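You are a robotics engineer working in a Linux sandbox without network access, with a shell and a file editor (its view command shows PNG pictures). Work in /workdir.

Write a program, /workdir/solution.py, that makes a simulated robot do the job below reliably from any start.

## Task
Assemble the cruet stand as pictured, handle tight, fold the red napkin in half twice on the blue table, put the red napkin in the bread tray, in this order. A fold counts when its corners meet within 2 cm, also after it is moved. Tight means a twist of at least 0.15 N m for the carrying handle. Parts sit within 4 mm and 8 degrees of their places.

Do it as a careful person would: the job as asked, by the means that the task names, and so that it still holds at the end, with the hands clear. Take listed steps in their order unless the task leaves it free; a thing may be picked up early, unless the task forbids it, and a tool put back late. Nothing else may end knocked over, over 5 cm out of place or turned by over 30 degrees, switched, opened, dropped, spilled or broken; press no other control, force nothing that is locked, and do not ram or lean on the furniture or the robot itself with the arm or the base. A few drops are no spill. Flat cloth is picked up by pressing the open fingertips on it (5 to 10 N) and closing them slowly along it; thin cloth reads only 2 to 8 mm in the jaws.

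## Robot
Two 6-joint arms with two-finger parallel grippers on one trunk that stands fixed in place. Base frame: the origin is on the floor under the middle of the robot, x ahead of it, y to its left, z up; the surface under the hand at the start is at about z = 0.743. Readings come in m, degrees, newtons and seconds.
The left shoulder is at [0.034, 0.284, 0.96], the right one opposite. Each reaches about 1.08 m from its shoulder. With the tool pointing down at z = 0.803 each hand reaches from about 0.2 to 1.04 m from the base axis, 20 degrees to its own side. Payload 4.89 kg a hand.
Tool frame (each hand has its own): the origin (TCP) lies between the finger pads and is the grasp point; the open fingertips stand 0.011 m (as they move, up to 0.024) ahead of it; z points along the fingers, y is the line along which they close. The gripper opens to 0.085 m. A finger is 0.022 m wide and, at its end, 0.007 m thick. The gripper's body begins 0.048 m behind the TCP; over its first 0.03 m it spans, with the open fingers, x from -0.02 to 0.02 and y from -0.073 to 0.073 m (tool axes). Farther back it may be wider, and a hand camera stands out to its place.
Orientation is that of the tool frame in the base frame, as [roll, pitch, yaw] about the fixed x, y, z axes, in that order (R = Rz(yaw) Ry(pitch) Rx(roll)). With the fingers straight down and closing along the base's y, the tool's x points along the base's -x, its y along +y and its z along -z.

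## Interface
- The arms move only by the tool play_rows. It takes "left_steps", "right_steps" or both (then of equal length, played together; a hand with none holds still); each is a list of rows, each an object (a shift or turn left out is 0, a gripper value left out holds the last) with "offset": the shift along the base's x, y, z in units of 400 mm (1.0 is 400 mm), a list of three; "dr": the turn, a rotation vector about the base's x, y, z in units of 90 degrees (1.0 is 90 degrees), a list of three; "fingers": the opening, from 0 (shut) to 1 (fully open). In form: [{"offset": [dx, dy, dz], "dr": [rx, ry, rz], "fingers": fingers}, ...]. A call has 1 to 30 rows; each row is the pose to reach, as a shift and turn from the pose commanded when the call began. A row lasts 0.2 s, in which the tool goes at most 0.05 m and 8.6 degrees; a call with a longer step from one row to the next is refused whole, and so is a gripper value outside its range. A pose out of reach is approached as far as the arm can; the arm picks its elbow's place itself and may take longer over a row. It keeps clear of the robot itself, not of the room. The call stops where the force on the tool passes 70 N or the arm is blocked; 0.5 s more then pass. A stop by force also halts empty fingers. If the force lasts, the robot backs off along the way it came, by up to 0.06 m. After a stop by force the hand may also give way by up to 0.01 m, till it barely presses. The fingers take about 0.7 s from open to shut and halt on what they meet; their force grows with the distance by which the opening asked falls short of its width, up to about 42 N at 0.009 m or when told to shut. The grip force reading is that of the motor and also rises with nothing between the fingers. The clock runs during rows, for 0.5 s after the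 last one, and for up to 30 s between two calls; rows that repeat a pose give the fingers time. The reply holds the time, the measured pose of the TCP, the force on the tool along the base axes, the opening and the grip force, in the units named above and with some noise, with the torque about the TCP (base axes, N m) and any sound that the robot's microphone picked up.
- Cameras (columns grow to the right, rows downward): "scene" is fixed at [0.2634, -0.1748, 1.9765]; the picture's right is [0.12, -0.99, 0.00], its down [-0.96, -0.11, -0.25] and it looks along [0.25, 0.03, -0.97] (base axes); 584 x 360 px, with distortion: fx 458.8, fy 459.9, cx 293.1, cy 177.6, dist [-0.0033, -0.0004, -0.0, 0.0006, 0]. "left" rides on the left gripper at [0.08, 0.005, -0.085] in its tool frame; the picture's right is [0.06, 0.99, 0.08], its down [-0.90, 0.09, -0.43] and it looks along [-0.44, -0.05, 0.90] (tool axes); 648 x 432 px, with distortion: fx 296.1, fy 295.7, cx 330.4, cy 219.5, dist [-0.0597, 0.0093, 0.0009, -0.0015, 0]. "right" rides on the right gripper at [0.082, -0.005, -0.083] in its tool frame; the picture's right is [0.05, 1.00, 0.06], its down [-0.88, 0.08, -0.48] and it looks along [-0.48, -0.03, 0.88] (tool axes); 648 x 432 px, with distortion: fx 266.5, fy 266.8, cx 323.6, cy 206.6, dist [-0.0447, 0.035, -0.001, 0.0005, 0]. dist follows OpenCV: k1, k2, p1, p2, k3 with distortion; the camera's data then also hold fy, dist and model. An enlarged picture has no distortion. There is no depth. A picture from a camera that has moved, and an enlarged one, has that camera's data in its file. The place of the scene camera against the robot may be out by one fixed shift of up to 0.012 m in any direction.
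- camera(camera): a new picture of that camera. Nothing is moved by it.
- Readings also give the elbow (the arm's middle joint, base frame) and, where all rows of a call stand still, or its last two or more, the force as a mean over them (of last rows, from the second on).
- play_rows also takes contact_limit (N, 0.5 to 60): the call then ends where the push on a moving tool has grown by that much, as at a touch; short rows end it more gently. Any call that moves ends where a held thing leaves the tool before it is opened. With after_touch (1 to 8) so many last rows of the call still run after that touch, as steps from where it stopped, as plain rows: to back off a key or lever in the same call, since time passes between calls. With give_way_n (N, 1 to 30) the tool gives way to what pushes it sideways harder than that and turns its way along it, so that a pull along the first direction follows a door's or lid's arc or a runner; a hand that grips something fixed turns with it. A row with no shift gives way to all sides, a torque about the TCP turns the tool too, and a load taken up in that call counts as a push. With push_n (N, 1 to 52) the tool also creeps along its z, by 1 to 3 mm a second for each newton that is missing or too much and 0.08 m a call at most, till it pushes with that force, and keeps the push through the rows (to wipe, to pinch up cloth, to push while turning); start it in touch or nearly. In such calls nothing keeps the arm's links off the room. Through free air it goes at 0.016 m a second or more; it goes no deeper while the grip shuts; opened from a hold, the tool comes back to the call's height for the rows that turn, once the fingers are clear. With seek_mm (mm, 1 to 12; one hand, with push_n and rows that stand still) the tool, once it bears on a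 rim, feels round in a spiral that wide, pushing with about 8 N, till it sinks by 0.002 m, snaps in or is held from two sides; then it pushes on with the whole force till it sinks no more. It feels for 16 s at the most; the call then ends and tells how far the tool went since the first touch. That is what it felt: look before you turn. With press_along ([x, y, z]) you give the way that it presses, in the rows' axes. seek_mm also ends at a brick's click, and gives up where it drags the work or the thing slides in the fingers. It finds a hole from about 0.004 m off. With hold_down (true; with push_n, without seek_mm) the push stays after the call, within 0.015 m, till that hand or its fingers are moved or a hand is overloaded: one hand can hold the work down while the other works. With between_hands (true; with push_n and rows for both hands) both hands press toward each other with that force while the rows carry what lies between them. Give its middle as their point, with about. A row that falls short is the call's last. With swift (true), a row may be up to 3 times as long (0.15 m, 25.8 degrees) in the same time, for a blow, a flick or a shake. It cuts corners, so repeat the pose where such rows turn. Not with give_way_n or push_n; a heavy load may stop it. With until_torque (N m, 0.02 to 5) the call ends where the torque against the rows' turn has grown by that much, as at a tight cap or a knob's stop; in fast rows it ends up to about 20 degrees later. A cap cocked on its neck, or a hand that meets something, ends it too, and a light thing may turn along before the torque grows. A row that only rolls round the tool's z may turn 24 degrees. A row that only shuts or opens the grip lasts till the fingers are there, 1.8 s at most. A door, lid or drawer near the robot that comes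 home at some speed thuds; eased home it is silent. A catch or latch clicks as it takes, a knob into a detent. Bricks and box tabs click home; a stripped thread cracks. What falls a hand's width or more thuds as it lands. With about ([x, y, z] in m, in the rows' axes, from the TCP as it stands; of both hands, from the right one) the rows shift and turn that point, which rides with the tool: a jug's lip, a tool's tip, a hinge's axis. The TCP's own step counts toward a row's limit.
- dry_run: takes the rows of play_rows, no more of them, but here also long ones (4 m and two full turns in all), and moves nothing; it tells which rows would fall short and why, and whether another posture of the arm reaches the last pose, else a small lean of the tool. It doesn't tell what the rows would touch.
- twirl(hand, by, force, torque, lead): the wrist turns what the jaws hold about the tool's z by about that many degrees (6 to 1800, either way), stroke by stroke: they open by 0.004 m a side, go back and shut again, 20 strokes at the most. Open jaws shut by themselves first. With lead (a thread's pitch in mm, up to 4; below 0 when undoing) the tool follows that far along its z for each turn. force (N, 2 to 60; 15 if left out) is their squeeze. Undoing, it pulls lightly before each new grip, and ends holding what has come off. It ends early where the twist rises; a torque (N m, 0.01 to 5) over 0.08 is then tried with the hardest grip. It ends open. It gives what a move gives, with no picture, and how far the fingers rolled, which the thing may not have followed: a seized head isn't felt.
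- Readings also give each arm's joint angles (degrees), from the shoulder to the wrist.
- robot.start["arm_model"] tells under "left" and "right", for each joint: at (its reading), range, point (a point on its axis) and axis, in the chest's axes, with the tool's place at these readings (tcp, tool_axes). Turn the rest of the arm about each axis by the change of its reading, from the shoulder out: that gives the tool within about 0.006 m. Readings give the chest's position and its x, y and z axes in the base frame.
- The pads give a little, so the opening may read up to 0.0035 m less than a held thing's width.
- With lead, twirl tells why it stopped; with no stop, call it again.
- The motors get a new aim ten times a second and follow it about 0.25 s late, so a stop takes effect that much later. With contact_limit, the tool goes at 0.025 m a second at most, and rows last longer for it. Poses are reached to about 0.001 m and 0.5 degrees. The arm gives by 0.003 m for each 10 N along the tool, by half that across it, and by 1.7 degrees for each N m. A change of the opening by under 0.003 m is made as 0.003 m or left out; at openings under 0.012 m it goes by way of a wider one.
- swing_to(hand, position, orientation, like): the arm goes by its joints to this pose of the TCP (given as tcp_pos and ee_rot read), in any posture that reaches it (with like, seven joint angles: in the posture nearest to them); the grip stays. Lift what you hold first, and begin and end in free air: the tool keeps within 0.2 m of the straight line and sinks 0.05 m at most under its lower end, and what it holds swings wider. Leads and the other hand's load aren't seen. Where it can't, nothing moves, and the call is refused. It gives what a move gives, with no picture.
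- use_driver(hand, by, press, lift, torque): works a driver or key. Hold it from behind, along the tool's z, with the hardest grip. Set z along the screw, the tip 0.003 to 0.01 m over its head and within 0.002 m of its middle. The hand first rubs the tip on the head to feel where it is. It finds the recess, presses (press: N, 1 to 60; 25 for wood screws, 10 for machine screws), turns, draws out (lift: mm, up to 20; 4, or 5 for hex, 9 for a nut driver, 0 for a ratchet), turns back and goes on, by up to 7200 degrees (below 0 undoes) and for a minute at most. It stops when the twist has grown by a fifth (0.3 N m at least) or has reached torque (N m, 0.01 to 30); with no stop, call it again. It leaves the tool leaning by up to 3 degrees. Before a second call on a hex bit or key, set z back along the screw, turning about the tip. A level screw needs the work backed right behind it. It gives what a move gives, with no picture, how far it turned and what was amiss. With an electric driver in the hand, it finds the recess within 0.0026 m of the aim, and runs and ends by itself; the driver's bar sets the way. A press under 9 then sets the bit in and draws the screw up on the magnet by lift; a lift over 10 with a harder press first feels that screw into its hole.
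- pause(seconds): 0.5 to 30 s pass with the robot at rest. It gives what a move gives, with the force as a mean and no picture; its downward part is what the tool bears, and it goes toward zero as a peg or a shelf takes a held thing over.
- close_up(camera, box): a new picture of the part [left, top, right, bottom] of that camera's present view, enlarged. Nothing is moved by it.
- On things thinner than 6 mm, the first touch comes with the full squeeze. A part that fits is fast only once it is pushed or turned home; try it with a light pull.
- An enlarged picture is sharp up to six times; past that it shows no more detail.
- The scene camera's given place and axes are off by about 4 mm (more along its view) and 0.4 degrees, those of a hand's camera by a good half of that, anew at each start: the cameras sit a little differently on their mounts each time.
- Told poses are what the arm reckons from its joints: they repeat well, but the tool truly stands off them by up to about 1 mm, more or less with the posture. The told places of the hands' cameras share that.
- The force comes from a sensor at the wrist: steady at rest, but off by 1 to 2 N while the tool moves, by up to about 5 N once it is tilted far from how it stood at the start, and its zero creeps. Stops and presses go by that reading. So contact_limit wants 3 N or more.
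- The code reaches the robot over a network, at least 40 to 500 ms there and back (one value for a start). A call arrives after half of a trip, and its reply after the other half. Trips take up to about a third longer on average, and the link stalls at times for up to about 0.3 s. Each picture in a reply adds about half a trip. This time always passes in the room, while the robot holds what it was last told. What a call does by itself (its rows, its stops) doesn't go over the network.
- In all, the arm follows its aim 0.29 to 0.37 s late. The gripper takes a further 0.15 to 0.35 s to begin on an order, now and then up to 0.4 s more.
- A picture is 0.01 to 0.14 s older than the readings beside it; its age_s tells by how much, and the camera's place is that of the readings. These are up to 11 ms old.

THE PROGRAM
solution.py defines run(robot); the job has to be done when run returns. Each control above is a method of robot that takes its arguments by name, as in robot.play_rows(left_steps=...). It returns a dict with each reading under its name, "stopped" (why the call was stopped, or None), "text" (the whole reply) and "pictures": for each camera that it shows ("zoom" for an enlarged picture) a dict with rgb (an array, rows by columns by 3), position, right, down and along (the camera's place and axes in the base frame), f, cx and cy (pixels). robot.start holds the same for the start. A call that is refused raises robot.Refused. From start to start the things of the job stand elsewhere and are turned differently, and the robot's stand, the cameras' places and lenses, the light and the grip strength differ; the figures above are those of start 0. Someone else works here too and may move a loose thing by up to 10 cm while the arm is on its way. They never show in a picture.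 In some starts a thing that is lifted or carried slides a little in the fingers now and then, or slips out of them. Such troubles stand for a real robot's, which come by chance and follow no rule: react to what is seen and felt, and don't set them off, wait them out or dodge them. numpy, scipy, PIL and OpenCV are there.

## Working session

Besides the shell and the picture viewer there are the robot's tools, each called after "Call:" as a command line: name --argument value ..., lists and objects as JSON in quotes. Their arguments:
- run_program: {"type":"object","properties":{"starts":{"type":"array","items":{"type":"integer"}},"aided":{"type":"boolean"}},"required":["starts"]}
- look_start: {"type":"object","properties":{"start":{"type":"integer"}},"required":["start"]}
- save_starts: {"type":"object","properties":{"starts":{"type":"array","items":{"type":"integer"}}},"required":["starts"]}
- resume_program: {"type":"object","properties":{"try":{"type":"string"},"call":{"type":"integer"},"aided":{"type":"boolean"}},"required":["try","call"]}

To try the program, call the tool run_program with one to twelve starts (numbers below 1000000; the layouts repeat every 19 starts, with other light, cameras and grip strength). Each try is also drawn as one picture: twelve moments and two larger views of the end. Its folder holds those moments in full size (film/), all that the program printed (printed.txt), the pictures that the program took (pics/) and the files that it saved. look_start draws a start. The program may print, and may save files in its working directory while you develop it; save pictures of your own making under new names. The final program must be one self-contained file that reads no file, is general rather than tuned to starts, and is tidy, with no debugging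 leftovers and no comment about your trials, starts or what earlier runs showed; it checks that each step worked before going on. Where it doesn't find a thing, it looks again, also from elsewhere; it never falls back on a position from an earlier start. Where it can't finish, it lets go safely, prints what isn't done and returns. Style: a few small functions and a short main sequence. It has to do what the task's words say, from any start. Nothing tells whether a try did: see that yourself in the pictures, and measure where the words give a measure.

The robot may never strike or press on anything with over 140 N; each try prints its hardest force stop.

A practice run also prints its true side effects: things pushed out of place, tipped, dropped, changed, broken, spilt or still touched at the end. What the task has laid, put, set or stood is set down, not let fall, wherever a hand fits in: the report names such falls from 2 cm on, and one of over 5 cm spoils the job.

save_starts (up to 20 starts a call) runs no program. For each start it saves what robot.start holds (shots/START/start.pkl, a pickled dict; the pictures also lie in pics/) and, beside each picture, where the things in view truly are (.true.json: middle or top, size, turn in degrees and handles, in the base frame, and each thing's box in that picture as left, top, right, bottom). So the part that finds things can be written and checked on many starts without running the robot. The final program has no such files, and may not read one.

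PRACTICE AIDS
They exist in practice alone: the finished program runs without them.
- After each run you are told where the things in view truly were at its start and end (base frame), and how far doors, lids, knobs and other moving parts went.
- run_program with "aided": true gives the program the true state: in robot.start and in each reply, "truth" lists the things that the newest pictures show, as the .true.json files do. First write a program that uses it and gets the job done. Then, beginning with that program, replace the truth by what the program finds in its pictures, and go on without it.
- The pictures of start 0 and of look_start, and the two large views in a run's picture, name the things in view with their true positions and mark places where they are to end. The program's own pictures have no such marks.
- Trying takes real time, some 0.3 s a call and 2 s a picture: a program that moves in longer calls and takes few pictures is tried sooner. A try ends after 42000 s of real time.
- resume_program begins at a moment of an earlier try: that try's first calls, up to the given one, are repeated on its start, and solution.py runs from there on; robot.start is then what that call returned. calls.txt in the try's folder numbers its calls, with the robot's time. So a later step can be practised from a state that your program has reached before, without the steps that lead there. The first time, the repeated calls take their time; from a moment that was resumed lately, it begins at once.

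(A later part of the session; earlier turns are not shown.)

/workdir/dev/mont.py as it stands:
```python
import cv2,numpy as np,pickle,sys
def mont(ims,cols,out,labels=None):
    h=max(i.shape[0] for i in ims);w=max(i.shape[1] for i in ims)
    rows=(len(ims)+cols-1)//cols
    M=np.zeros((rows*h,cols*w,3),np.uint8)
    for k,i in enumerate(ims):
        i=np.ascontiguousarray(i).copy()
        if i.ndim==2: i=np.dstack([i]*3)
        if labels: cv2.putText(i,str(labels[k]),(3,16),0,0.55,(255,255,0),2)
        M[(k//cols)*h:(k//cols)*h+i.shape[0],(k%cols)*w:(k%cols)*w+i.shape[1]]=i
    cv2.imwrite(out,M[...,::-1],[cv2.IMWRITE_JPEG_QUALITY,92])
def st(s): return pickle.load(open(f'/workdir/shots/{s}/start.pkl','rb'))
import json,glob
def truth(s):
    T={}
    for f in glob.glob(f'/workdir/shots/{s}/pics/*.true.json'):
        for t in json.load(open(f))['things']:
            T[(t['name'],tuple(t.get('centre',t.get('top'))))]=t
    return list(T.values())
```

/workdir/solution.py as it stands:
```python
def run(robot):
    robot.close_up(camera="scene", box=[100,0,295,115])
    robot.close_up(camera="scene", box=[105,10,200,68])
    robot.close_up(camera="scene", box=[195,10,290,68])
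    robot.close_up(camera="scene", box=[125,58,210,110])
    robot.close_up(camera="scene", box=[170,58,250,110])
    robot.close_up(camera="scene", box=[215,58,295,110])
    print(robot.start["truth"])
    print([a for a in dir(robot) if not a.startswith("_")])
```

View /workdir/v/a.jpg

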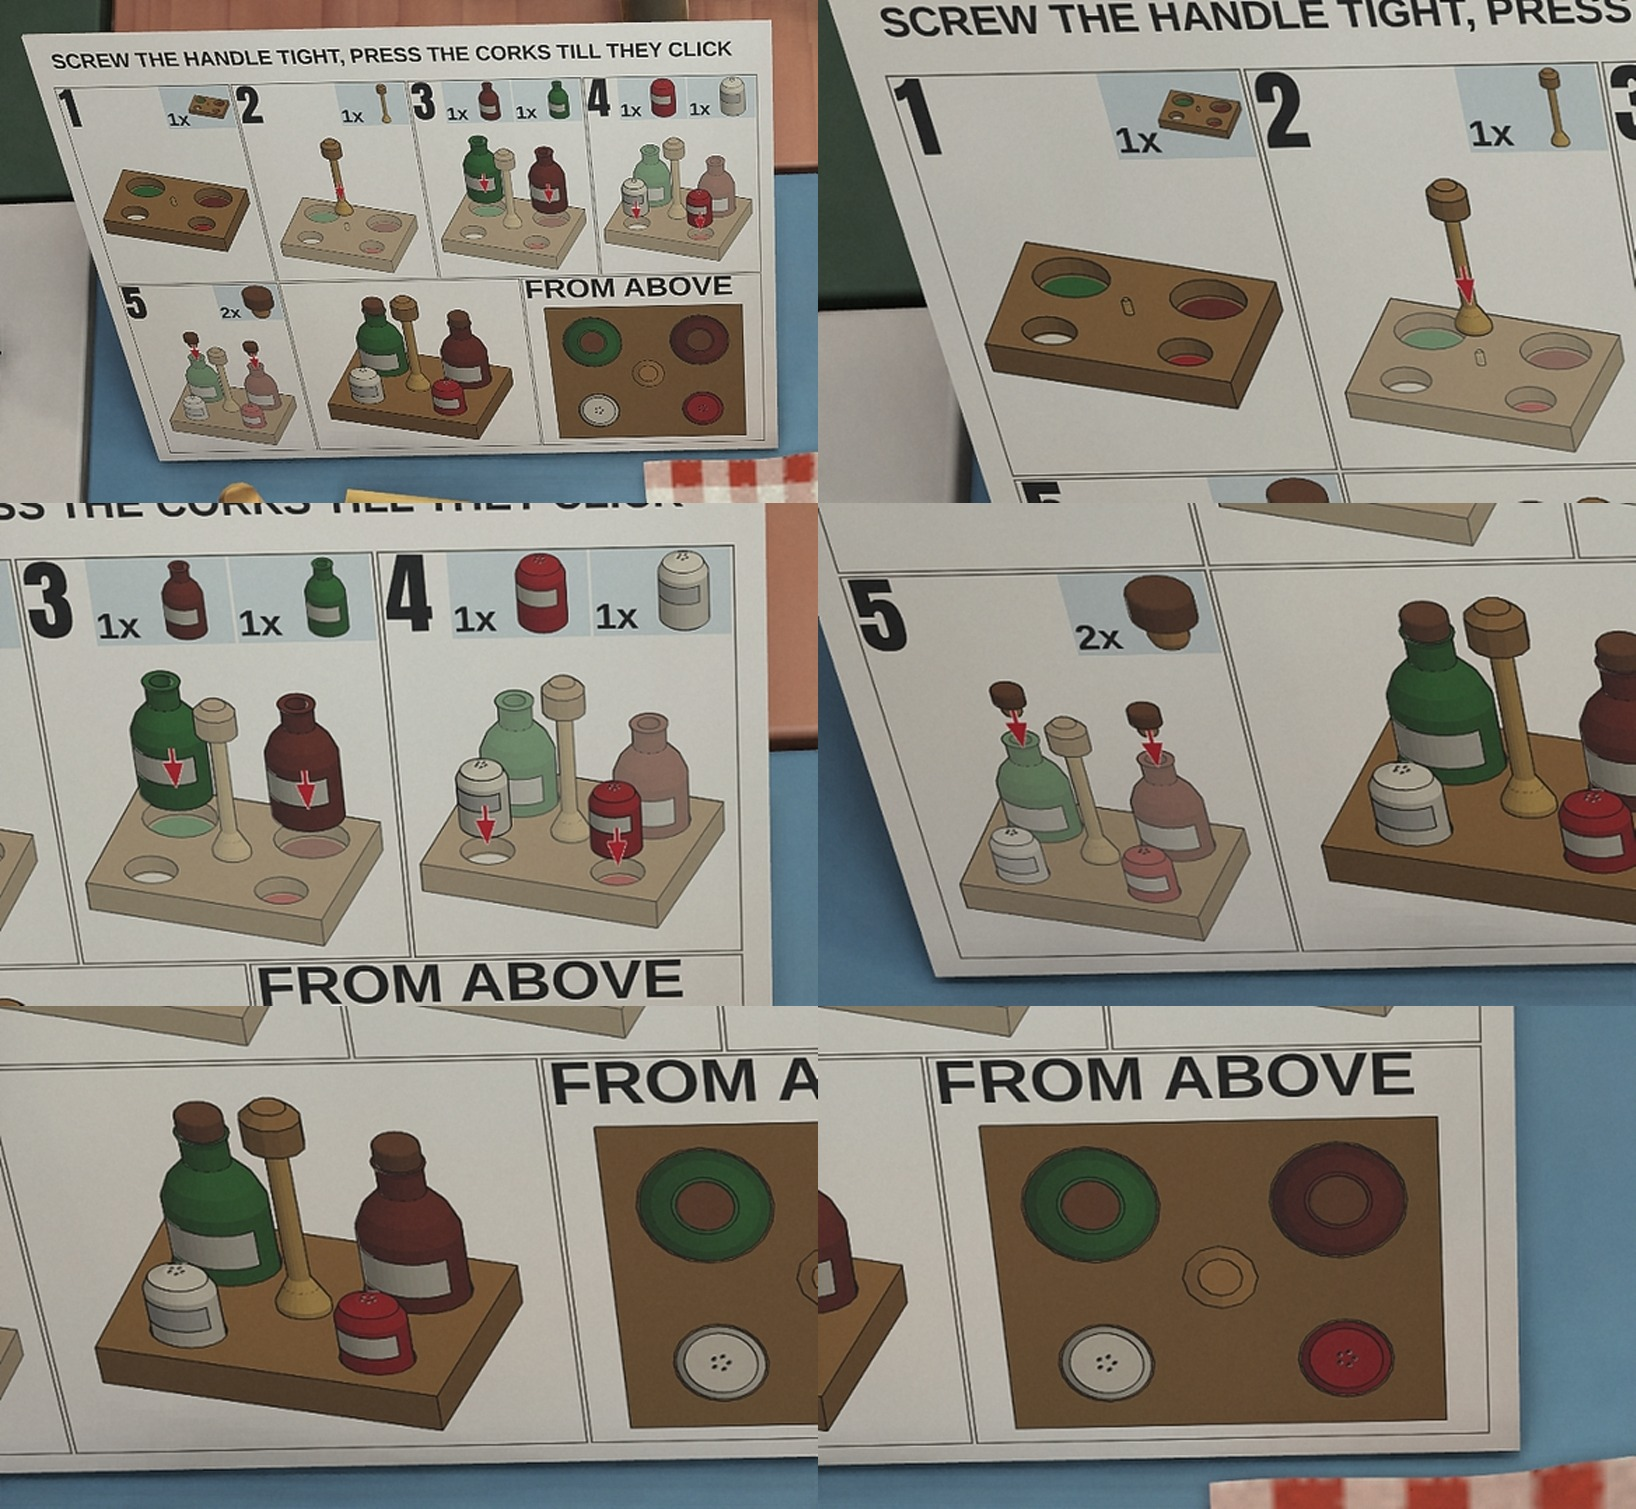

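```bash
cd /workdir; cat > dev/base.py <<'E'
import numpy as np, cv2, pickle, time
from scipy.spatial.transform import Rotation as Rot
np.set_printoptions(precision=4, suppress=True, linewidth=200)
UP = np.array([0, 0, 1.0])
DOWN = np.diag([-1.0, 1.0, -1.0])
def tool(yaw=0.0, lean=0.0, side=0.0):
    return Rot.from_euler("ZYX", [yaw, -lean, side], degrees=True).as_matrix() @ DOWN
def project(p, X):
    d = (np.asarray(X) - p["position"]) @ np.array([p["right"], p["down"], p["along"]]).T
    x, y = d[..., 0] / d[..., 2], d[..., 1] / d[..., 2]
    k1, k2, p1, p2, k3 = p.get("dist", np.zeros(5))
    r = x * x + y * y
    g = 1 + r * (k1 + r * (k2 + r * k3))
    u = x * g + 2 * p1 * x * y + p2 * (r + 2 * x * x)
    v = y * g + 2 * p2 * x * y + p1 * (r + 2 * y * y)
    return np.stack([p["cx"] + p["f"] * u, p["cy"] + p.get("fy", p["f"]) * v], -1)
class Bot:
    def __init__(s, robot):
        s.robot = robot; s.r = dict(robot.start); s.T = {}; s.log = []
        s.fing = {h: s.r[h + "_gripper_width"] for h in ("left", "right")}
        s.lens = {}
        s.note(robot.start)
    def note(s, r):
        s.r.update(r)
        new = {}
        for t in r.get("truth") or []: new.setdefault(t["name"], []).append(t)
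        s.T.update(new)
        for h in ("left", "right"):
            if h in (r.get("pictures") or {}):
                p = r["pictures"][h]; R = s.R(h)
                s.lens[h] = dict(p, position=R.T @ (p["position"] - s.p(h)), **{k: R.T @ p[k] for k in ("right", "down", "along")})
    def call(s, name, **k):
        r = getattr(s.robot, name)(**k); s.note(r); return r
    def p(s, h): return np.array(s.r[h + "_tcp_pos"])
    def R(s, h): return Rot.from_euler("xyz", s.r[h + "_ee_rot"], degrees=True).as_matrix()
    def w(s, h): return s.r[h + "_gripper_width"]
    def show(s, tag, h):
        extra = [l for l in s.r["text"].split("\n") if not l.startswith(("left_", "right_", "chest", "t:"))]
        print(tag, h, "t", s.r["t"], s.p(h), "F", s.r[h + "_contact_force"], "M", s.r[h + "_moment"], "w", s.w(h), s.r[h + "_finger_force"], s.r["stopped"], extra)
    def row(s, h, p, R, w=None):
        d = {"offset": list((np.array(p) - s.p(h)) / 0.4), "dr": list(Rot.from_matrix(R @ s.R(h).T).as_rotvec() / (np.pi / 2))}
        if w is not None: d["fingers"] = float(np.clip(w / 0.085, 0, 1))
        return d
    def go(s, h, p, R=None, w=None, step=0.04, **k):
        return s.go2({h: (p, R, w)}, step, **k)
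    def go2(s, goals, step=0.04, **k):
        n = 1; G = {}
        for h, (p, R, w) in goals.items():
            R = s.R(h) if R is None else R
            rv = Rot.from_matrix(R @ s.R(h).T).as_rotvec()
            n = max(n, int(np.ceil(np.linalg.norm(p - s.p(h)) / step)), int(np.ceil(np.degrees(np.linalg.norm(rv)) / 7.5)))
            G[h] = (s.p(h), np.array(p), s.R(h), rv, w)
        return s.path({h: [(a + (b - a) * t, Rot.from_rotvec(rv * t).as_matrix() @ R0, w) for t in np.arange(1, n + 1) / n] for h, (a, b, R0, rv, w) in G.items()}, **k)
    def path(s, P, **k):
        n = len(next(iter(P.values())))
        for i in range(0, n, 30):
            r = s.call("play_rows", **{h + "_steps": [s.row(h, *q) for q in P[h][i:i + 30]] for h in P}, **k)
            if r["stopped"]: break
        return r
    def grip(s, h, *ws, **k):
        hs = [h] if isinstance(h, str) else h
        return s.call("play_rows", **{h + "_steps": [{"fingers": float(np.clip(w / 0.085, 0, 1))} for w in ws] for h in hs}, **k)
    def keep(s, tag, cam, p):
        s.log.append(dict(tag=tag, cam=cam, pic=p, truth=dict(s.T), **{h: (s.p(h), s.R(h), s.w(h)) for h in ("left", "right")}))
        return p
    def pic(s, cam, tag=""):
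        return s.keep(tag, cam, s.call("camera", camera=cam)["pictures"][cam])
    def zoom(s, h, X, rad, tag=""):
        if h == "scene":
            if not hasattr(s, "scene"): s.scene = (s.robot.start.get("pictures") or {}).get("scene") or s.pic("scene")
            L = s.scene; Y = np.array(X)
        else:
            if h not in s.lens: s.pic(h)
            L = s.lens[h]; Y = s.R(h).T @ (np.array(X) - s.p(h))
        u, v = project(L, Y); r = L["f"] * rad / ((Y - L["position"]) @ L["along"])
        H, W = L["rgb"].shape[:2]
        box = [int(max(0, u - r)), int(max(0, v - r)), int(min(W, u + r)), int(min(H, v + r))]
        return s.keep(tag, h, s.call("close_up", camera=h, box=box)["pictures"]["zoom"])
    def save(s):
        pickle.dump(s.log, open("log.pkl", "wb"))
    def t(s, name, i=0): return s.T[name][i]
def run(robot):
    b = Bot(robot)
    try: main(b)
    finally: b.save()
E
cat > dev/e1.py <<'E'
def main(b):
    L="left"
    st=b.t("cruet stand"); c=np.array(st["centre"]); z0=st["foot_top_z"][0]; s=st["size"][0]/0.16
    c[2]=z0
    r=b.go(L,c+[-0.22,0.03,0.34],tool(0,-20)); print(r.keys(), list(r["pictures"]))
    b.pic(L,"survey")
    for yaw in (-70,70,0):
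        R=tool(yaw,-10)
        b.go(L,c+R[:,0]*[0.02,0.02,0]+[0,0,0.2],R); b.show("look",L)
        b.zoom(L,c+[0,0,0.025],0.11,"stand")
    h=b.t("carrying handle"); p=np.array(h["centre"]); top=h["foot_top_z"][1]
    p[2]=top+0.05
    b.go(L,p,tool(0),0.06); b.pic(L,"handle")
    h=b.t("carrying handle"); p=np.array(h["centre"]); 
    p[2]=top-0.008
    b.go(L,p,tool(0),step=0.02); b.show("at",L)
    b.pic(L,"handle at")
    b.grip(L,0.04,0.033,0.028,0.024,0.0); b.show("grip",L)
    b.go(L,p+[0,0,0.06],tool(0),step=0.02); b.show("lift",L)
    b.pic(L,"held"); print(b.t("carrying handle"))
    b.zoom("scene",b.p(L),0.1)
    q=c.copy(); q[2]=p[2]+0.06
    b.go(L,q,tool(0),step=0.02)
    q[2]=p[2]+0.042*s
    b.go(L,q,tool(0),step=0.02); b.show("over",L)
    b.pic(L,"over")
    q[2]=p[2]+0.02
    b.go(L,q,tool(0),step=0.002,contact_limit=4); b.show("touch",L); print(b.p(L)[2]-p[2])
    b.zoom("scene",b.p(L)-[0,0,0.05],0.1); print(b.t("carrying handle"),b.t("cruet stand"))
E
cat dev/base.py dev/e1.py > solution.py
```

```text
(no output)
```

Call:
run_program --starts '[5]' --aided true

```text
start 5: the program ran to its end; ended at 29 s after 21 calls; force stops 0; side effects: cruet handle is still touched; picture: runs/004_start5/film.png
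truly, at the start (base frame, m): cruet stand middle [0.75, 0.205, 0.767], turned -96.0 degrees; oil cruet middle [0.78, 0.426, 0.794], turned -137.0 degrees; vinegar cruet middle [0.63, 0.343, 0.794], turned 48.0 degrees; salt pot middle [0.553, 0.254, 0.774], turned -87.0 degrees; paprika pot middle [0.619, 0.266, 0.774], turned 90.0 degrees; cork stopper middle [0.628, 0.167, 0.76], turned 133.0 degrees; cork stopper middle [0.554, 0.151, 0.76], turned 64.0 degrees; carrying handle middle [0.73, 0.335, 0.808], turned -51.0 degrees; red napkin middle [0.632, -0.091, 0.75], its own corners [[0.447, 0.056, 0.75], [0.486, -0.265, 0.75], [0.808, -0.232, 0.75], [0.768, 0.089, 0.75]], 100% lying open; blue table top [0.746, -0.065, 0.749], turned -89.0 degrees; bread tray inside top [0.589, -0.397, 0.754], turned -87.0 degrees; bread tray middle [0.589, -0.397, 0.762], turned -87.0 degrees; red tape gun middle [0.617, 0.566, 0.778], turned 42.0 degrees
truly, at the end (base frame, m): cruet stand middle [0.75, 0.205, 0.767], turned -96.0 degrees; oil cruet middle [0.78, 0.426, 0.794], turned -137.0 degrees; vinegar cruet middle [0.63, 0.343, 0.794], turned 48.0 degrees; salt pot middle [0.553, 0.254, 0.774], turned -87.0 degrees; paprika pot middle [0.619, 0.266, 0.774], turned 90.0 degrees; cork stopper middle [0.628, 0.167, 0.76], turned 133.0 degrees; cork stopper middle [0.554, 0.151, 0.76], turned 64.0 degrees; carrying handle middle [0.75, 0.205, 0.835], turned -51.0 degrees; red napkin middle [0.632, -0.091, 0.75], its own corners [[0.447, 0.056, 0.75], [0.486, -0.265, 0.75], [0.808, -0.232, 0.75], [0.768, 0.089, 0.75]], 100% lying open; blue table top [0.746, -0.065, 0.749], turned -89.0 degrees; bread tray inside top [0.589, -0.397, 0.754], turned -87.0 degrees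; cruet leaflet middle [0.943, 0.2, 0.881], turned -87.0 degrees; bread tray middle [0.589, -0.397, 0.762], turned -87.0 degrees; address book middle [0.907, 0.543, 0.755], turned -130.0 degrees; red tape gun middle [0.617, 0.566, 0.778], turned 42.0 degrees
ft_ee_rot', 'left_contact_force', 'left_moment', 'left_gripper_width', 'left_finger_force', 'left_joint angles', 'left_elbow', 'right_tcp_pos', 'right_ee_rot', 'right_contact_force', 'right_moment', 'right_gripper_width', 'right_finger_force', 'right_joint angles', 'right_elbow', "left joints allow a turn about the tool's z of", 'chest position', 'chest axes', 'truth', 'pictures']) []
look left t 4.9 [0.7437 0.223  0.9492] F [0.0, 0.8, -0.7] M [-0.11, -0.01, 0.0] w 0.085 0.0 None ["left joints allow a turn about the tool's z of: [110.0, -230.0]"]
look left t 9.8 [0.7432 0.1868 0.9487] F [0.2, 0.6, 1.3] M [-0.08, 0.0, -0.01] w 0.085 0.1 None ["left joints allow a turn about the tool's z of: [250.0, -100.0]"]
look left t 12.8 [0.7303 0.2048 0.9489] F [1.0, 0.6, -0.5] M [-0.1, 0.11, 0.02] w 0.085 0.1 None ["left joints allow a turn about the tool's z of: [180.0, -160.0]"]
at left t 16.5 [0.7304 0.3348 0.8589] F [-0.5, 0.0, 0.3] M [0.01, -0.08, 0.0] w 0.0605 0.0 None ["left joints allow a turn about the tool's z of: [170.0, -180.0]"]
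grip left t 20.1 [0.7303 0.3347 0.8594] F [-0.8, 0.1, -0.1] M [-0.01, -0.12, -0.01] w 0.0246 35.4 None ["left joints allow a turn about the tool's z of: [170.0, -180.0]"]
lift left t 21.5 [0.7296 0.3348 0.9188] F [0.0, -0.4, -1.0] M [0.05, -0.02, -0.04] w 0.0246 35.9 None ["left joints allow a turn about the tool's z of: [170.0, -180.0]"]
{'name': 'carrying handle', 'centre': [0.73, 0.335, 0.868], 'size': [0.025, 0.025, 0.118], 'yaw': -51.0, 'tilt': 0, 'foot_top_z': [0.809, 0.927]}
over left t 25.5 [0.7503 0.2051 0.898 ] F [0.4, 0.3, -0.3] M [-0.06, 0.05, 0.0] w 0.0246 36.0 None ["left joints allow a turn about the tool's z of: [180.0, -160.0]"]
touch left t 28.2 [0.7498 0.2053 0.8861] F [-0.4, -0.2, 0.8] M [-0.02, -0.1, -0.01] w 0.0246 36.1 stopped in row 9 (left hand): the force on the tool changed by as much as was asked; the commanded pose now lies on the row's line, as far along as the tool got ["left joints allow a turn about the tool's z of: [180.0, -160.0]", "stopped in row 9 (left hand): the force on the tool changed by as much as was asked; the commanded pose now lies on the row's line, as far along as the tool got"]
0.027100000000000013
{'name': 'carrying handle', 'centre': [0.75, 0.205, 0.835], 'size': [0.025, 0.025, 0.118], 'yaw': -51.0, 'tilt': 0, 'foot_top_z': [0.776, 0.894]} {'name': 'cruet stand', 'centre': [0.75, 0.205, 0.767], 'size': [0.148, 0.122, 0.035], 'yaw': -96.0, 'tilt': 0, 'foot_top_z': [0.749, 0.784]}
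```

```bash
cd /workdir; cat > dev/show.py <<'E'
import sys;sys.path.insert(0,'/workdir/dev')
from mont import *
import os
d=sorted(glob.glob('/workdir/runs/*'))[-1] if len(sys.argv)<2 or sys.argv[1]=='-' else glob.glob('/workdir/runs/%s*'%sys.argv[1])[0]
L=pickle.load(open(glob.glob(d+'/**/log.pkl',recursive=True)[0],'rb'))
idx=list(range(len(L))) if len(sys.argv)<3 else list(eval(sys.argv[2]))
cols=int(sys.argv[3]) if len(sys.argv)>3 else 3
sc=float(sys.argv[4]) if len(sys.argv)>4 else 0.8
idx=[i for i in idx if i<len(L)]
mont([cv2.resize(L[i]['pic']['rgb'],None,fx=sc,fy=sc,interpolation=cv2.INTER_AREA) for i in idx],cols,'/workdir/v/a.jpg',['%d %s'%(i,L[i]['tag']) for i in idx])
print(d,len(L))
E
python3 dev/show.py; df -h /workdir | tail -1
```

```text
/workdir/runs/004_start5 10
/dev/vda        252G  1.4G   80G   2% /
```

View /workdir/v/a.jpg

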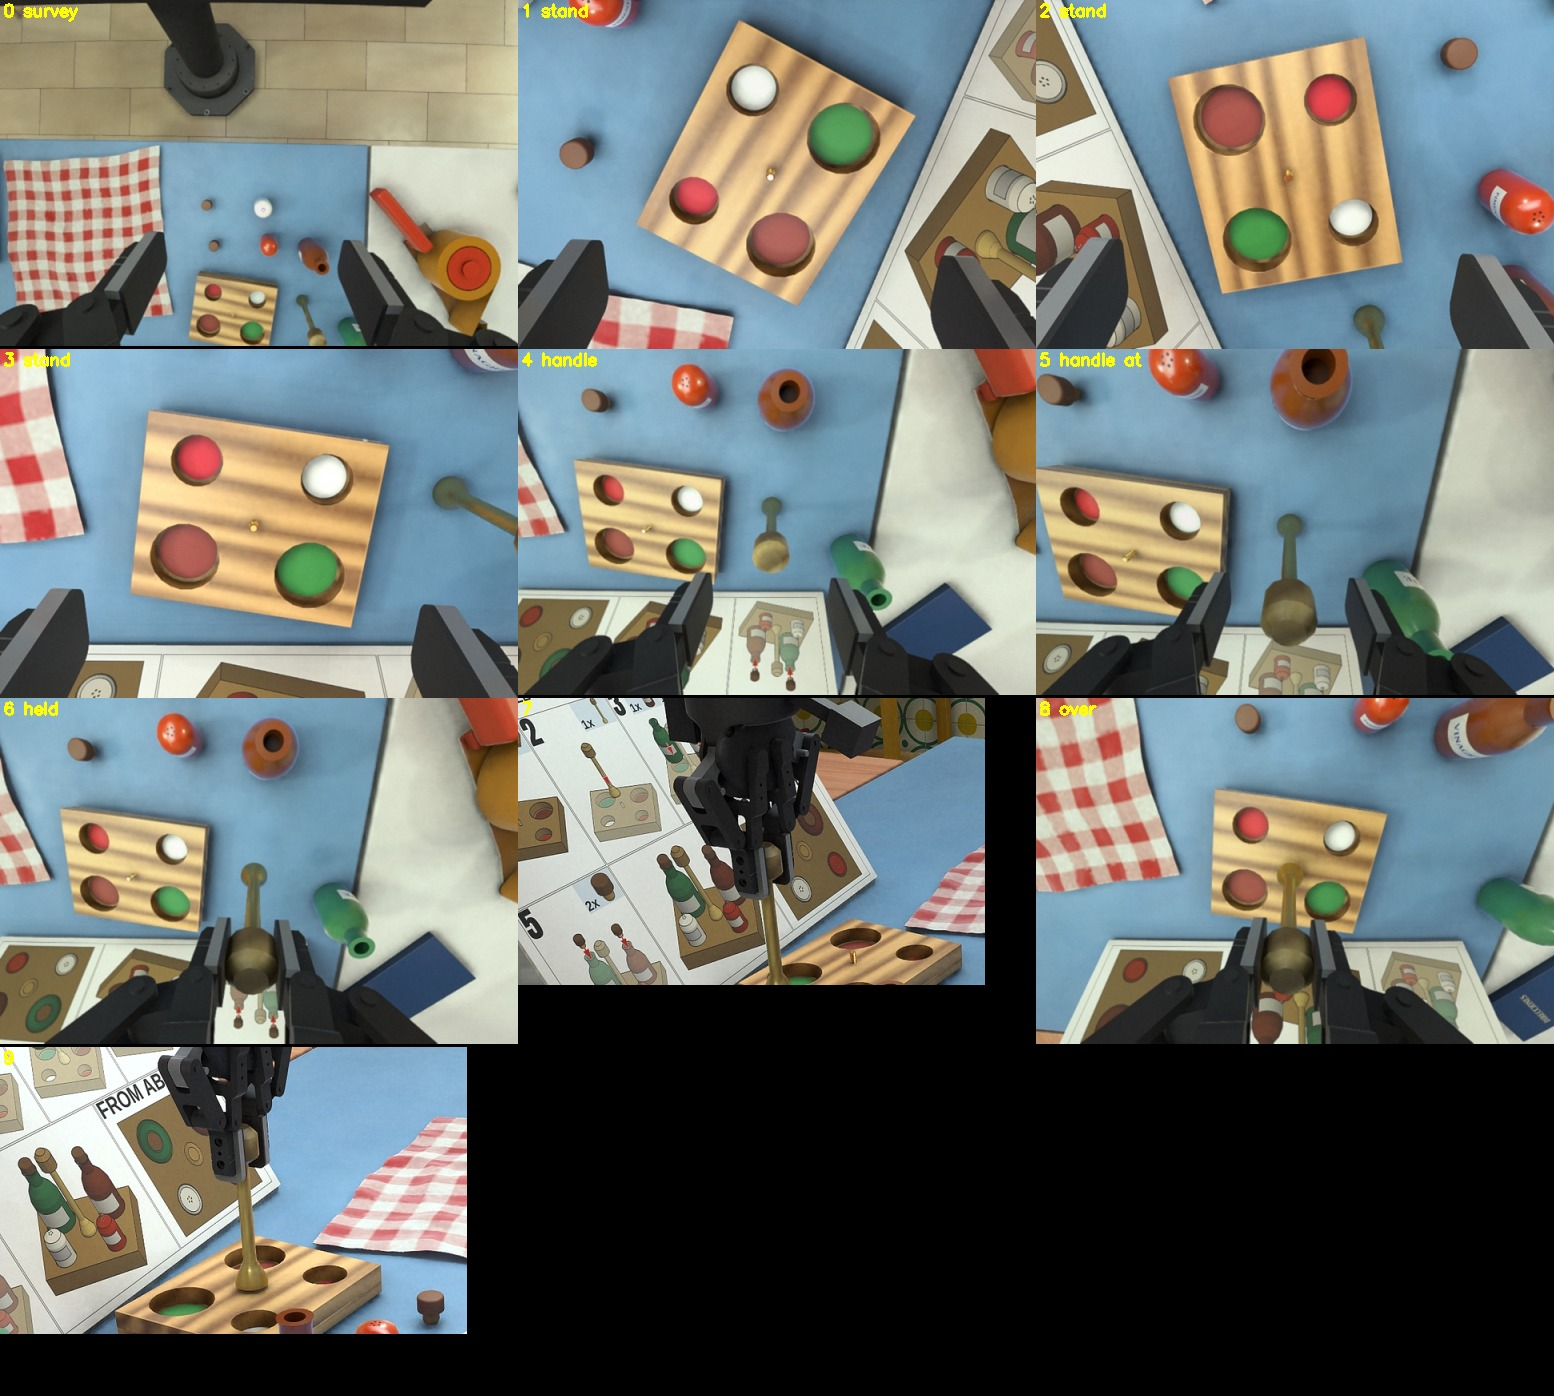

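```bash
cd /workdir; head -c 600 runs/004_start5/printed.txt; cat > dev/e2.py <<'E'
def main(b):
    L="left"
    for k in range(2):
        b.call("twirl",hand=L,by=1080,force=15,lead=1.0,torque=0.25); b.show("twirl",L)
        print({k:v for k,v in b.r.items() if not k.startswith(("left_","right_","chest","text","truth","pict","arm_m"))})
        b.zoom("scene",b.p(L)-[0,0,0.08],0.05); print(b.t("carrying handle"),b.t("cruet stand"))
E
sed -i 's/if not l.startswith(("left_", "right_", "chest", "t:"))/if not l.startswith(("left_", "right_", "chest", "t:", "left joints", "right joints", "stopped"))/' dev/base.py
cat dev/base.py dev/e2.py > solution.py
```

```text
dict_keys(['stopped', 'text', 't', 'left_tcp_pos', 'left_ee_rot', 'left_contact_force', 'left_moment', 'left_gripper_width', 'left_finger_force', 'left_joint angles', 'left_elbow', 'right_tcp_pos', 'right_ee_rot', 'right_contact_force', 'right_moment', 'right_gripper_width', 'right_finger_force', 'right_joint angles', 'right_elbow', "left joints allow a turn about the tool's z of", 'chest position', 'chest axes', 'truth', 'pictures']) []
look left t 4.9 [0.7437 0.223  0.9492] F [0.0, 0.8, -0.7] M [-0.11, -0.01, 0.0] w 0.085 0.0 None ["left joints allow a turn about the tool's z of: [110.0, -23
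```

Call:
resume_program --try "runs/004_start5" --call 20 --aided true

```text
start 5: the program ran to its end; ended at 155 s after 5 calls; force stops 0; side effects: the hand isn't clear of cruet handle; picture: runs/005_start5/film.png
truly, at the start (base frame, m): cruet stand middle [0.75, 0.205, 0.767], turned -96.0 degrees; oil cruet middle [0.78, 0.426, 0.794], turned -137.0 degrees; vinegar cruet middle [0.63, 0.343, 0.794], turned 48.0 degrees; salt pot middle [0.553, 0.254, 0.774], turned -87.0 degrees; paprika pot middle [0.619, 0.266, 0.774], turned 90.0 degrees; cork stopper middle [0.628, 0.167, 0.76], turned 133.0 degrees; cork stopper middle [0.554, 0.151, 0.76], turned 64.0 degrees; carrying handle middle [0.73, 0.335, 0.808], turned -51.0 degrees; red napkin middle [0.632, -0.091, 0.75], its own corners [[0.447, 0.056, 0.75], [0.486, -0.265, 0.75], [0.808, -0.232, 0.75], [0.768, 0.089, 0.75]], 100% lying open; blue table top [0.746, -0.065, 0.749], turned -89.0 degrees; bread tray inside top [0.589, -0.397, 0.754], turned -87.0 degrees; bread tray middle [0.589, -0.397, 0.762], turned -87.0 degrees; red tape gun middle [0.617, 0.566, 0.778], turned 42.0 degrees
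truly, at the end (base frame, m): cruet stand middle [0.751, 0.205, 0.767], turned 112.0 degrees; oil cruet middle [0.78, 0.426, 0.794], turned -137.0 degrees; vinegar cruet middle [0.63, 0.343, 0.794], turned 48.0 degrees; salt pot middle [0.553, 0.254, 0.774], turned -87.0 degrees; paprika pot middle [0.619, 0.266, 0.774], turned 90.0 degrees; cork stopper middle [0.628, 0.167, 0.76], turned 133.0 degrees; cork stopper middle [0.554, 0.151, 0.76], turned 64.0 degrees; carrying handle middle [0.751, 0.205, 0.832], turned -159.0 degrees; red napkin middle [0.632, -0.091, 0.75], its own corners [[0.447, 0.056, 0.75], [0.486, -0.265, 0.75], [0.808, -0.232, 0.75], [0.768, 0.089, 0.75]], 100% lying open; blue table top [0.746, -0.065, 0.749], turned -89.0 degrees; bread tray inside top [0.589, -0.397, 0.754], turned -87.0 degrees; cruet leaflet middle [0.944, 0.199, 0.881], turned -87.0 degrees; bread tray middle [0.589, -0.397, 0.762], turned -87.0 degrees; address book middle [0.907, 0.543, 0.755], turned -130.0 degrees; red tape gun middle [0.617, 0.566, 0.778], turned 42.0 degrees
twirl left t 94.3 [0.7516 0.205  0.8864] F [0.0, 0.2, 0.5] M [-0.06, 0.0, -0.02] w 0.0359 0.1 None ['fingers rolled: 1060.0', 'strokes: 7']
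{'stopped': None, 't': 94.3, "left joints allow a turn about the tool's z of": [180.0, -160.0], 'stopped in row 9 (left hand)': "the force on the tool changed by as much as was asked; the commanded pose now lies on the row's line, as far along as the tool got", 'fingers rolled': 1060.0, 'strokes': 7}
{'name': 'carrying handle', 'centre': [0.751, 0.205, 0.832], 'size': [0.025, 0.025, 0.118], 'yaw': -30.0, 'tilt': 0, 'foot_top_z': [0.773, 0.892]} {'name': 'cruet stand', 'centre': [0.751, 0.205, 0.767], 'size': [0.148, 0.122, 0.035], 'yaw': -126.0, 'tilt': 0, 'foot_top_z': [0.749, 0.784]}
twirl left t 155.1 [0.7512 0.2054 0.8861] F [-0.2, 0.5, -0.1] M [-0.09, -0.03, -0.03] w 0.0359 0.1 None ['fingers rolled: 421.0', 'strokes: 7']
{'stopped': None, 't': 155.1, "left joints allow a turn about the tool's z of": [180.0, -160.0], 'stopped in row 9 (left hand)': "the force on the tool changed by as much as was asked; the commanded pose now lies on the row's line, as far along as the tool got", 'fingers rolled': 421.0, 'strokes': 7, 'taken': '', '7.35 times; it has an f, cx and cy of its own': ''}
{'name': 'carrying handle', 'centre': [0.751, 0.205, 0.832], 'size': [0.025, 0.025, 0.118], 'yaw': -159.0, 'tilt': 0, 'foot_top_z': [0.773, 0.892]} {'name': 'cruet stand', 'centre': [0.751, 0.205, 0.767], 'size': [0.148, 0.122, 0.035], 'yaw': 112.0, 'tilt': 0, 'foot_top_z': [0.749, 0.784]}
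```

```bash
cd /workdir; cat > dev/e2.py <<'E'
def turn(b,deg,step,**k):
    n=int(np.ceil(abs(deg)/step))
    return b.call("play_rows",left_steps=[{"dr":[0,0,0]}]*3+[{"dr":[0,0,-deg*(i+1)/n/90]} for i in range(n)],**k)
def rep(b,tag):
    L="left"; r=b.r
    print(tag,"t",r["t"],"z",b.p(L)[2],"yaw",r["left_ee_rot"][2],"F",r["left_contact_force"],"Mz",r["left_moment"][2],(r["stopped"] or "")[:70],[l for l in r["text"].split("\n") if "sound" in l or "heard" in l])
def main(b):
    L="left"; p=b.p(L)
    for k in range(7):
        b.grip(L,0.04)
        b.go(L,p,tool(0)); b.go(L,p,tool(110))
        b.grip(L,0.03,0.0)
        r=turn(b,210,8,push_n=15,until_torque=0.12); rep(b,"stroke")
        if r["stopped"]: break
    b.pic(L); print(b.t("carrying handle")["yaw"],b.t("cruet stand")["yaw"])
    for k in range(14):
        turn(b,4,1,push_n=25); rep(b,"fine")
        if k%2: b.pic(L); print(b.t("carrying handle")["yaw"],b.t("cruet stand")["yaw"])
    for k in range(8):
        turn(b,-2,1,push_n=25); rep(b,"undo")
    b.pic(L); print(b.t("carrying handle")["yaw"],b.t("cruet stand")["yaw"])
E
cat dev/base.py dev/e2.py > solution.py
```

```text
(no output)
```

Call:
resume_program --try "runs/004_start5" --call 20 --aided true

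```text
start 5: the program ran to its end; ended at 165 s after 56 calls; force stops 0; side effects: cruet handle is still touched; picture: runs/006_start5/film.png
truly, at the start (base frame, m): cruet stand middle [0.75, 0.205, 0.767], turned -96.0 degrees; oil cruet middle [0.78, 0.426, 0.794], turned -137.0 degrees; vinegar cruet middle [0.63, 0.343, 0.794], turned 48.0 degrees; salt pot middle [0.553, 0.254, 0.774], turned -87.0 degrees; paprika pot middle [0.619, 0.266, 0.774], turned 90.0 degrees; cork stopper middle [0.628, 0.167, 0.76], turned 133.0 degrees; cork stopper middle [0.554, 0.151, 0.76], turned 64.0 degrees; carrying handle middle [0.73, 0.335, 0.808], turned -51.0 degrees; red napkin middle [0.632, -0.091, 0.75], its own corners [[0.447, 0.056, 0.75], [0.486, -0.265, 0.75], [0.808, -0.232, 0.75], [0.768, 0.089, 0.75]], 100% lying open; blue table top [0.746, -0.065, 0.749], turned -89.0 degrees; bread tray inside top [0.589, -0.397, 0.754], turned -87.0 degrees; bread tray middle [0.589, -0.397, 0.762], turned -87.0 degrees; red tape gun middle [0.617, 0.566, 0.778], turned 42.0 degrees
truly, at the end (base frame, m): cruet stand middle [0.751, 0.205, 0.767], turned -94.0 degrees; oil cruet middle [0.78, 0.426, 0.794], turned -137.0 degrees; vinegar cruet middle [0.63, 0.343, 0.794], turned 48.0 degrees; salt pot middle [0.553, 0.254, 0.774], turned -87.0 degrees; paprika pot middle [0.619, 0.266, 0.774], turned 90.0 degrees; cork stopper middle [0.628, 0.167, 0.76], turned 133.0 degrees; cork stopper middle [0.554, 0.151, 0.76], turned 64.0 degrees; carrying handle middle [0.751, 0.205, 0.832], turned 10.0 degrees; red napkin middle [0.632, -0.091, 0.75], its own corners [[0.447, 0.056, 0.75], [0.486, -0.265, 0.75], [0.808, -0.232, 0.75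], [0.768, 0.089, 0.75]], 100% lying open; blue table top [0.746, -0.065, 0.749], turned -89.0 degrees; bread tray inside top [0.589, -0.397, 0.754], turned -87.0 degrees; cruet leaflet middle [0.943, 0.2, 0.881], turned -87.0 degrees; bread tray middle [0.589, -0.397, 0.762], turned -87.0 degrees; address book middle [0.907, 0.543, 0.755], turned -130.0 degrees; red tape gun middle [0.617, 0.566, 0.778], turned 42.0 degrees
stroke t 43.2 z 0.8856 yaw 80.3 F [-2.6, 0.2, 16.5] Mz 0.01  []
stroke t 61.5 z 0.886 yaw 80.3 F [-0.7, 1.7, 13.6] Mz 0.0  []
stroke t 81.3 z 0.8855 yaw 80.1 F [-1.5, -1.6, 13.1] Mz 0.03  []
stroke t 99.1 z 0.8855 yaw 80.1 F [-5.4, -2.9, 14.0] Mz 0.02  []
stroke t 116.7 z 0.8855 yaw 102.7 F [0.4, 0.1, -0.2] Mz -0.11 stopped in row 29 (left hand): the torque grew by the amount asked; th []
2.0 -94.0
fine t 119.2 z 0.8853 yaw 99.8 F [-6.1, 2.0, 24.9] Mz 0.18  []
fine t 121.4 z 0.8852 yaw 95.6 F [-6.1, 1.9, 24.6] Mz 0.17  []
-4.0 -94.0
fine t 123.9 z 0.8848 yaw 92.0 F [-5.5, 1.8, 24.1] Mz 0.31  []
fine t 126.1 z 0.8838 yaw 88.0 F [-6.1, 1.9, 24.7] Mz 0.28  []
-5.0 -94.0
fine t 128.6 z 0.8828 yaw 84.0 F [-5.7, 1.3, 24.5] Mz 0.25  []
fine t 130.8 z 0.8818 yaw 79.8 F [-7.4, -0.5, 23.8] Mz 0.19  []
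-5.0 -94.0
fine t 133.3 z 0.8811 yaw 75.9 F [-9.0, 0.9, 25.4] Mz 0.3  []
fine t 135.5 z 0.8806 yaw 72.1 F [-6.1, 1.2, 23.4] Mz 0.35  []
-5.0 -94.0
fine t 138.0 z 0.8796 yaw 68.1 F [-5.1, 1.9, 22.7] Mz 0.32  []
fine t 140.2 z 0.8788 yaw 64.0 F [-9.7, 1.6, 24.6] Mz 0.25  []
-5.0 -94.0
fine t 142.7 z 0.8777 yaw 59.9 F [-8.0, 1.4, 25.0] Mz 0.23  []
fine t 144.9 z 0.8772 yaw 55.9 F [-5.1, 2.1, 22.5] Mz 0.36  []
-5.0 -94.0
fine t 147.4 z 0.8763 yaw 51.9 F [-5.9, 1.2, 24.6] Mz 0.28  []
fine t 149.7 z 0.8753 yaw 47.8 F [-4.7, 1.8, 22.8] Mz 0.23  []
-5.0 -94.0
undo t 151.7 z 0.8752 yaw 49.0 F [-6.2, 1.7, 24.2] Mz -0.2  []
undo t 153.6 z 0.8752 yaw 50.8 F [-6.7, 1.5, 26.3] Mz -0.19  []
undo t 155.4 z 0.8752 yaw 53.1 F [-6.8, 2.1, 26.5] Mz -0.18  []
undo t 157.2 z 0.8752 yaw 55.1 F [-6.1, 1.6, 24.5] Mz -0.18  []
undo t 159.1 z 0.8752 yaw 57.0 F [-5.5, 1.1, 24.7] Mz -0.18  []
undo t 160.9 z 0.8752 yaw 58.9 F [-6.2, 1.6, 25.2] Mz -0.17  []
undo t 162.7 z 0.8752 yaw 61.0 F [-6.4, 1.5, 25.0] Mz -0.14  []
undo t 164.6 z 0.8752 yaw 63.1 F [-5.8, 1.7, 25.1] Mz -0.15  []
10.0 -94.0
```

```bash
cd /workdir; head -14 runs/006*/printed.txt
```

```text
stroke t 43.2 z 0.8856 yaw 80.3 F [-2.6, 0.2, 16.5] Mz 0.01  []
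stroke t 61.5 z 0.886 yaw 80.3 F [-0.7, 1.7, 13.6] Mz 0.0  []
stroke t 81.3 z 0.8855 yaw 80.1 F [-1.5, -1.6, 13.1] Mz 0.03  []
stroke t 99.1 z 0.8855 yaw 80.1 F [-5.4, -2.9, 14.0] Mz 0.02  []
stroke t 116.7 z 0.8855 yaw 102.7 F [0.4, 0.1, -0.2] Mz -0.11 stopped in row 29 (left hand): the torque grew by the amount asked; th []
2.0 -94.0
fine t 119.2 z 0.8853 yaw 99.8 F [-6.1, 2.0, 24.9] Mz 0.18  []
fine t 121.4 z 0.8852 yaw 95.6 F [-6.1, 1.9, 24.6] Mz 0.17  []
-4.0 -94.0
fine t 123.9 z 0.8848 yaw 92.0 F [-5.5, 1.8, 24.1] Mz 0.31  []
fine t 126.1 z 0.8838 yaw 88.0 F [-6.1, 1.9, 24.7] Mz 0.28  []
-5.0 -94.0
fine t 128.6 z 0.8828 yaw 84.0 F [-5.7, 1.3, 24.5] Mz 0.25  []
fine t 130.8 z 0.8818 yaw 79.8 F [-7.4, -0.5, 23.8] Mz 0.19  []
```

```bash
cd /workdir; cat > dev/e3.py <<'E'
def main(b):
    n=b.t("red napkin"); C=np.array(n["own_corners"]); z0=b.t("blue table")["top"][2]; C[:,2]=z0
    A,B,Cc,D=C
    u=(A+B-Cc-D); u/=np.linalg.norm(u); v=np.cross(u,UP)
    yaw=np.degrees(np.arctan2(-u[1],-u[0]))
    P={"left":D+0.02*u-0.035*v,"right":Cc+0.03*u+0.02*v}
    R={"left":tool(yaw),"right":tool(yaw+90)}
    b.go2({h:(P[h]+[-0.03,0,0.25],R[h],0.04) for h in P})
    b.go2({h:(P[h]+[0,0,0.04],R[h],0.04) for h in P})
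    for h in P:
        b.go(h,P[h],R[h],step=0.003,contact_limit=4); b.show("touch",h)
        b.grip(h,0.04,0.04,0.04,*np.linspace(0.04,0,9),0,push_n=7); b.show("pinch",h)
        b.pic(h,"pinch")
    b.go2({h:(P[h]+[0,0,0.06],R[h],None) for h in P},step=0.01)
    for h in P:
        b.show("lift",h); b.pic(h,"lift"); b.zoom("scene",b.p(h),0.08)
    b.zoom("scene",C.mean(0),0.2)
    print(b.t("red napkin"))
E
cat dev/base.py dev/e3.py > solution.py
```

```text
(no output)
```

Call:
run_program --starts '[2]' --aided true

```text
start 2: the program ran to its end; ended at 32 s after 14 calls; force stops 0; side effects: red napkin is still touched; picture: runs/007_start2/film.png
truly, at the start (base frame, m): cruet stand middle [0.687, 0.37, 0.769], turned -83.0 degrees; oil cruet middle [0.705, 0.52, 0.798], turned 128.0 degrees; vinegar cruet middle [0.489, 0.51, 0.798], turned 34.0 degrees; salt pot middle [0.565, 0.426, 0.776], turned -132.0 degrees; paprika pot middle [0.548, 0.283, 0.776], turned 109.0 degrees; cork stopper middle [0.488, 0.265, 0.761], turned 48.0 degrees; cork stopper middle [0.562, 0.523, 0.761], turned 104.0 degrees; carrying handle middle [0.631, 0.531, 0.814], turned -127.0 degrees; red napkin middle [0.599, 0.043, 0.75], its own corners [[0.414, 0.189, 0.75], [0.454, -0.131, 0.75], [0.775, -0.097, 0.75], [0.735, 0.223, 0.75]], 100% lying open; blue table top [0.686, 0.08, 0.749], turned -87.0 degrees; bread tray inside top [0.628, -0.26, 0.754], turned -73.0 degrees; bread tray middle [0.628, -0.26, 0.762], turned -73.0 degrees
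truly, at the end (base frame, m): cruet stand middle [0.687, 0.37, 0.769], turned -83.0 degrees; oil cruet middle [0.705, 0.52, 0.798], turned 128.0 degrees; vinegar cruet middle [0.489, 0.51, 0.798], turned 34.0 degrees; salt pot middle [0.565, 0.426, 0.776], turned -132.0 degrees; paprika pot middle [0.548, 0.283, 0.776], turned 109.0 degrees; cork stopper middle [0.488, 0.265, 0.761], turned 48.0 degrees; cork stopper middle [0.562, 0.523, 0.761], turned 104.0 degrees; carrying handle middle [0.631, 0.531, 0.814], turned -127.0 degrees; red napkin middle [0.619, 0.048, 0.758], its own corners [[0.425, 0.176, 0.75], [0.498, -0.139, 0.75], [0.742, -0.082, 0.751], [0.739, 0.193, 0.768]], 90% lying open; blue table top [0.686, 0.08, 0.749], turned -87.0 degrees; bread tray inside top [0.628, -0.26, 0.754], turned -73.0 degrees; bread tray middle [0.628, -0.26, 0.762], turned -73.0 degrees; cruet leaflet middle [0.873, 0.37, 0.881], turned -87.0 degrees; preserve jar middle [1.142, -0.105, 0.807], turned -103.0 degrees
touch left t 7.8 [0.7186 0.186  0.7734] F [-0.2, 0.3, 1.5] M [-0.04, -0.01, 0.02] w 0.04 0.0 stopped in row 8 (left hand): the force on the tool changed by as much as was asked; the commanded pose now lies on the row's line, as far along as the tool got []
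pinch left t 18.2 [0.7193 0.186  0.775 ] F [0.0, -0.5, 6.3] M [-0.12, -0.04, 0.02] w 0.002 35.5 None []
touch right t 20.6 [ 0.7432 -0.0797  0.773 ] F [0.2, -0.1, 1.3] M [0.0, 0.04, -0.01] w 0.0405 0.2 stopped in row 8 (right hand): the force on the tool changed by as much as was asked; the commanded pose now lies on the row's line, as far along as the tool got []
pinch right t 29.2 [ 0.7433 -0.0798  0.7744] F [-0.1, 0.7, 5.6] M [0.02, 0.0, 0.0] w 0.0025 4.8 None []
lift left t 31.0 [0.719  0.1861 0.8086] F [-0.1, 1.1, -0.3] M [-0.18, -0.02, 0.0] w 0.002 35.8 None []
lift right t 31.0 [ 0.7433 -0.0808  0.8057] F [0.2, -0.1, -0.5] M [0.02, 0.02, -0.02] w 0.0025 4.4 None ['5.88 times; it has an f, cx and cy of its own']
{'name': 'red napkin', 'centre': [0.619, 0.048, 0.758], 'corners': [[0.425, 0.176, 0.75], [0.498, -0.139, 0.75], [0.744, -0.086, 0.781], [0.739, 0.193, 0.768]], 'top_z': 0.799, 'own_corners': [[0.425, 0.176, 0.75], [0.498, -0.139, 0.75], [0.742, -0.082, 0.751], [0.739, 0.193, 0.768]], 'lies_open': 0.9}
```

```bash
cd /workdir; python3 dev/show.py
```

```text
/workdir/runs/007_start2 7
```

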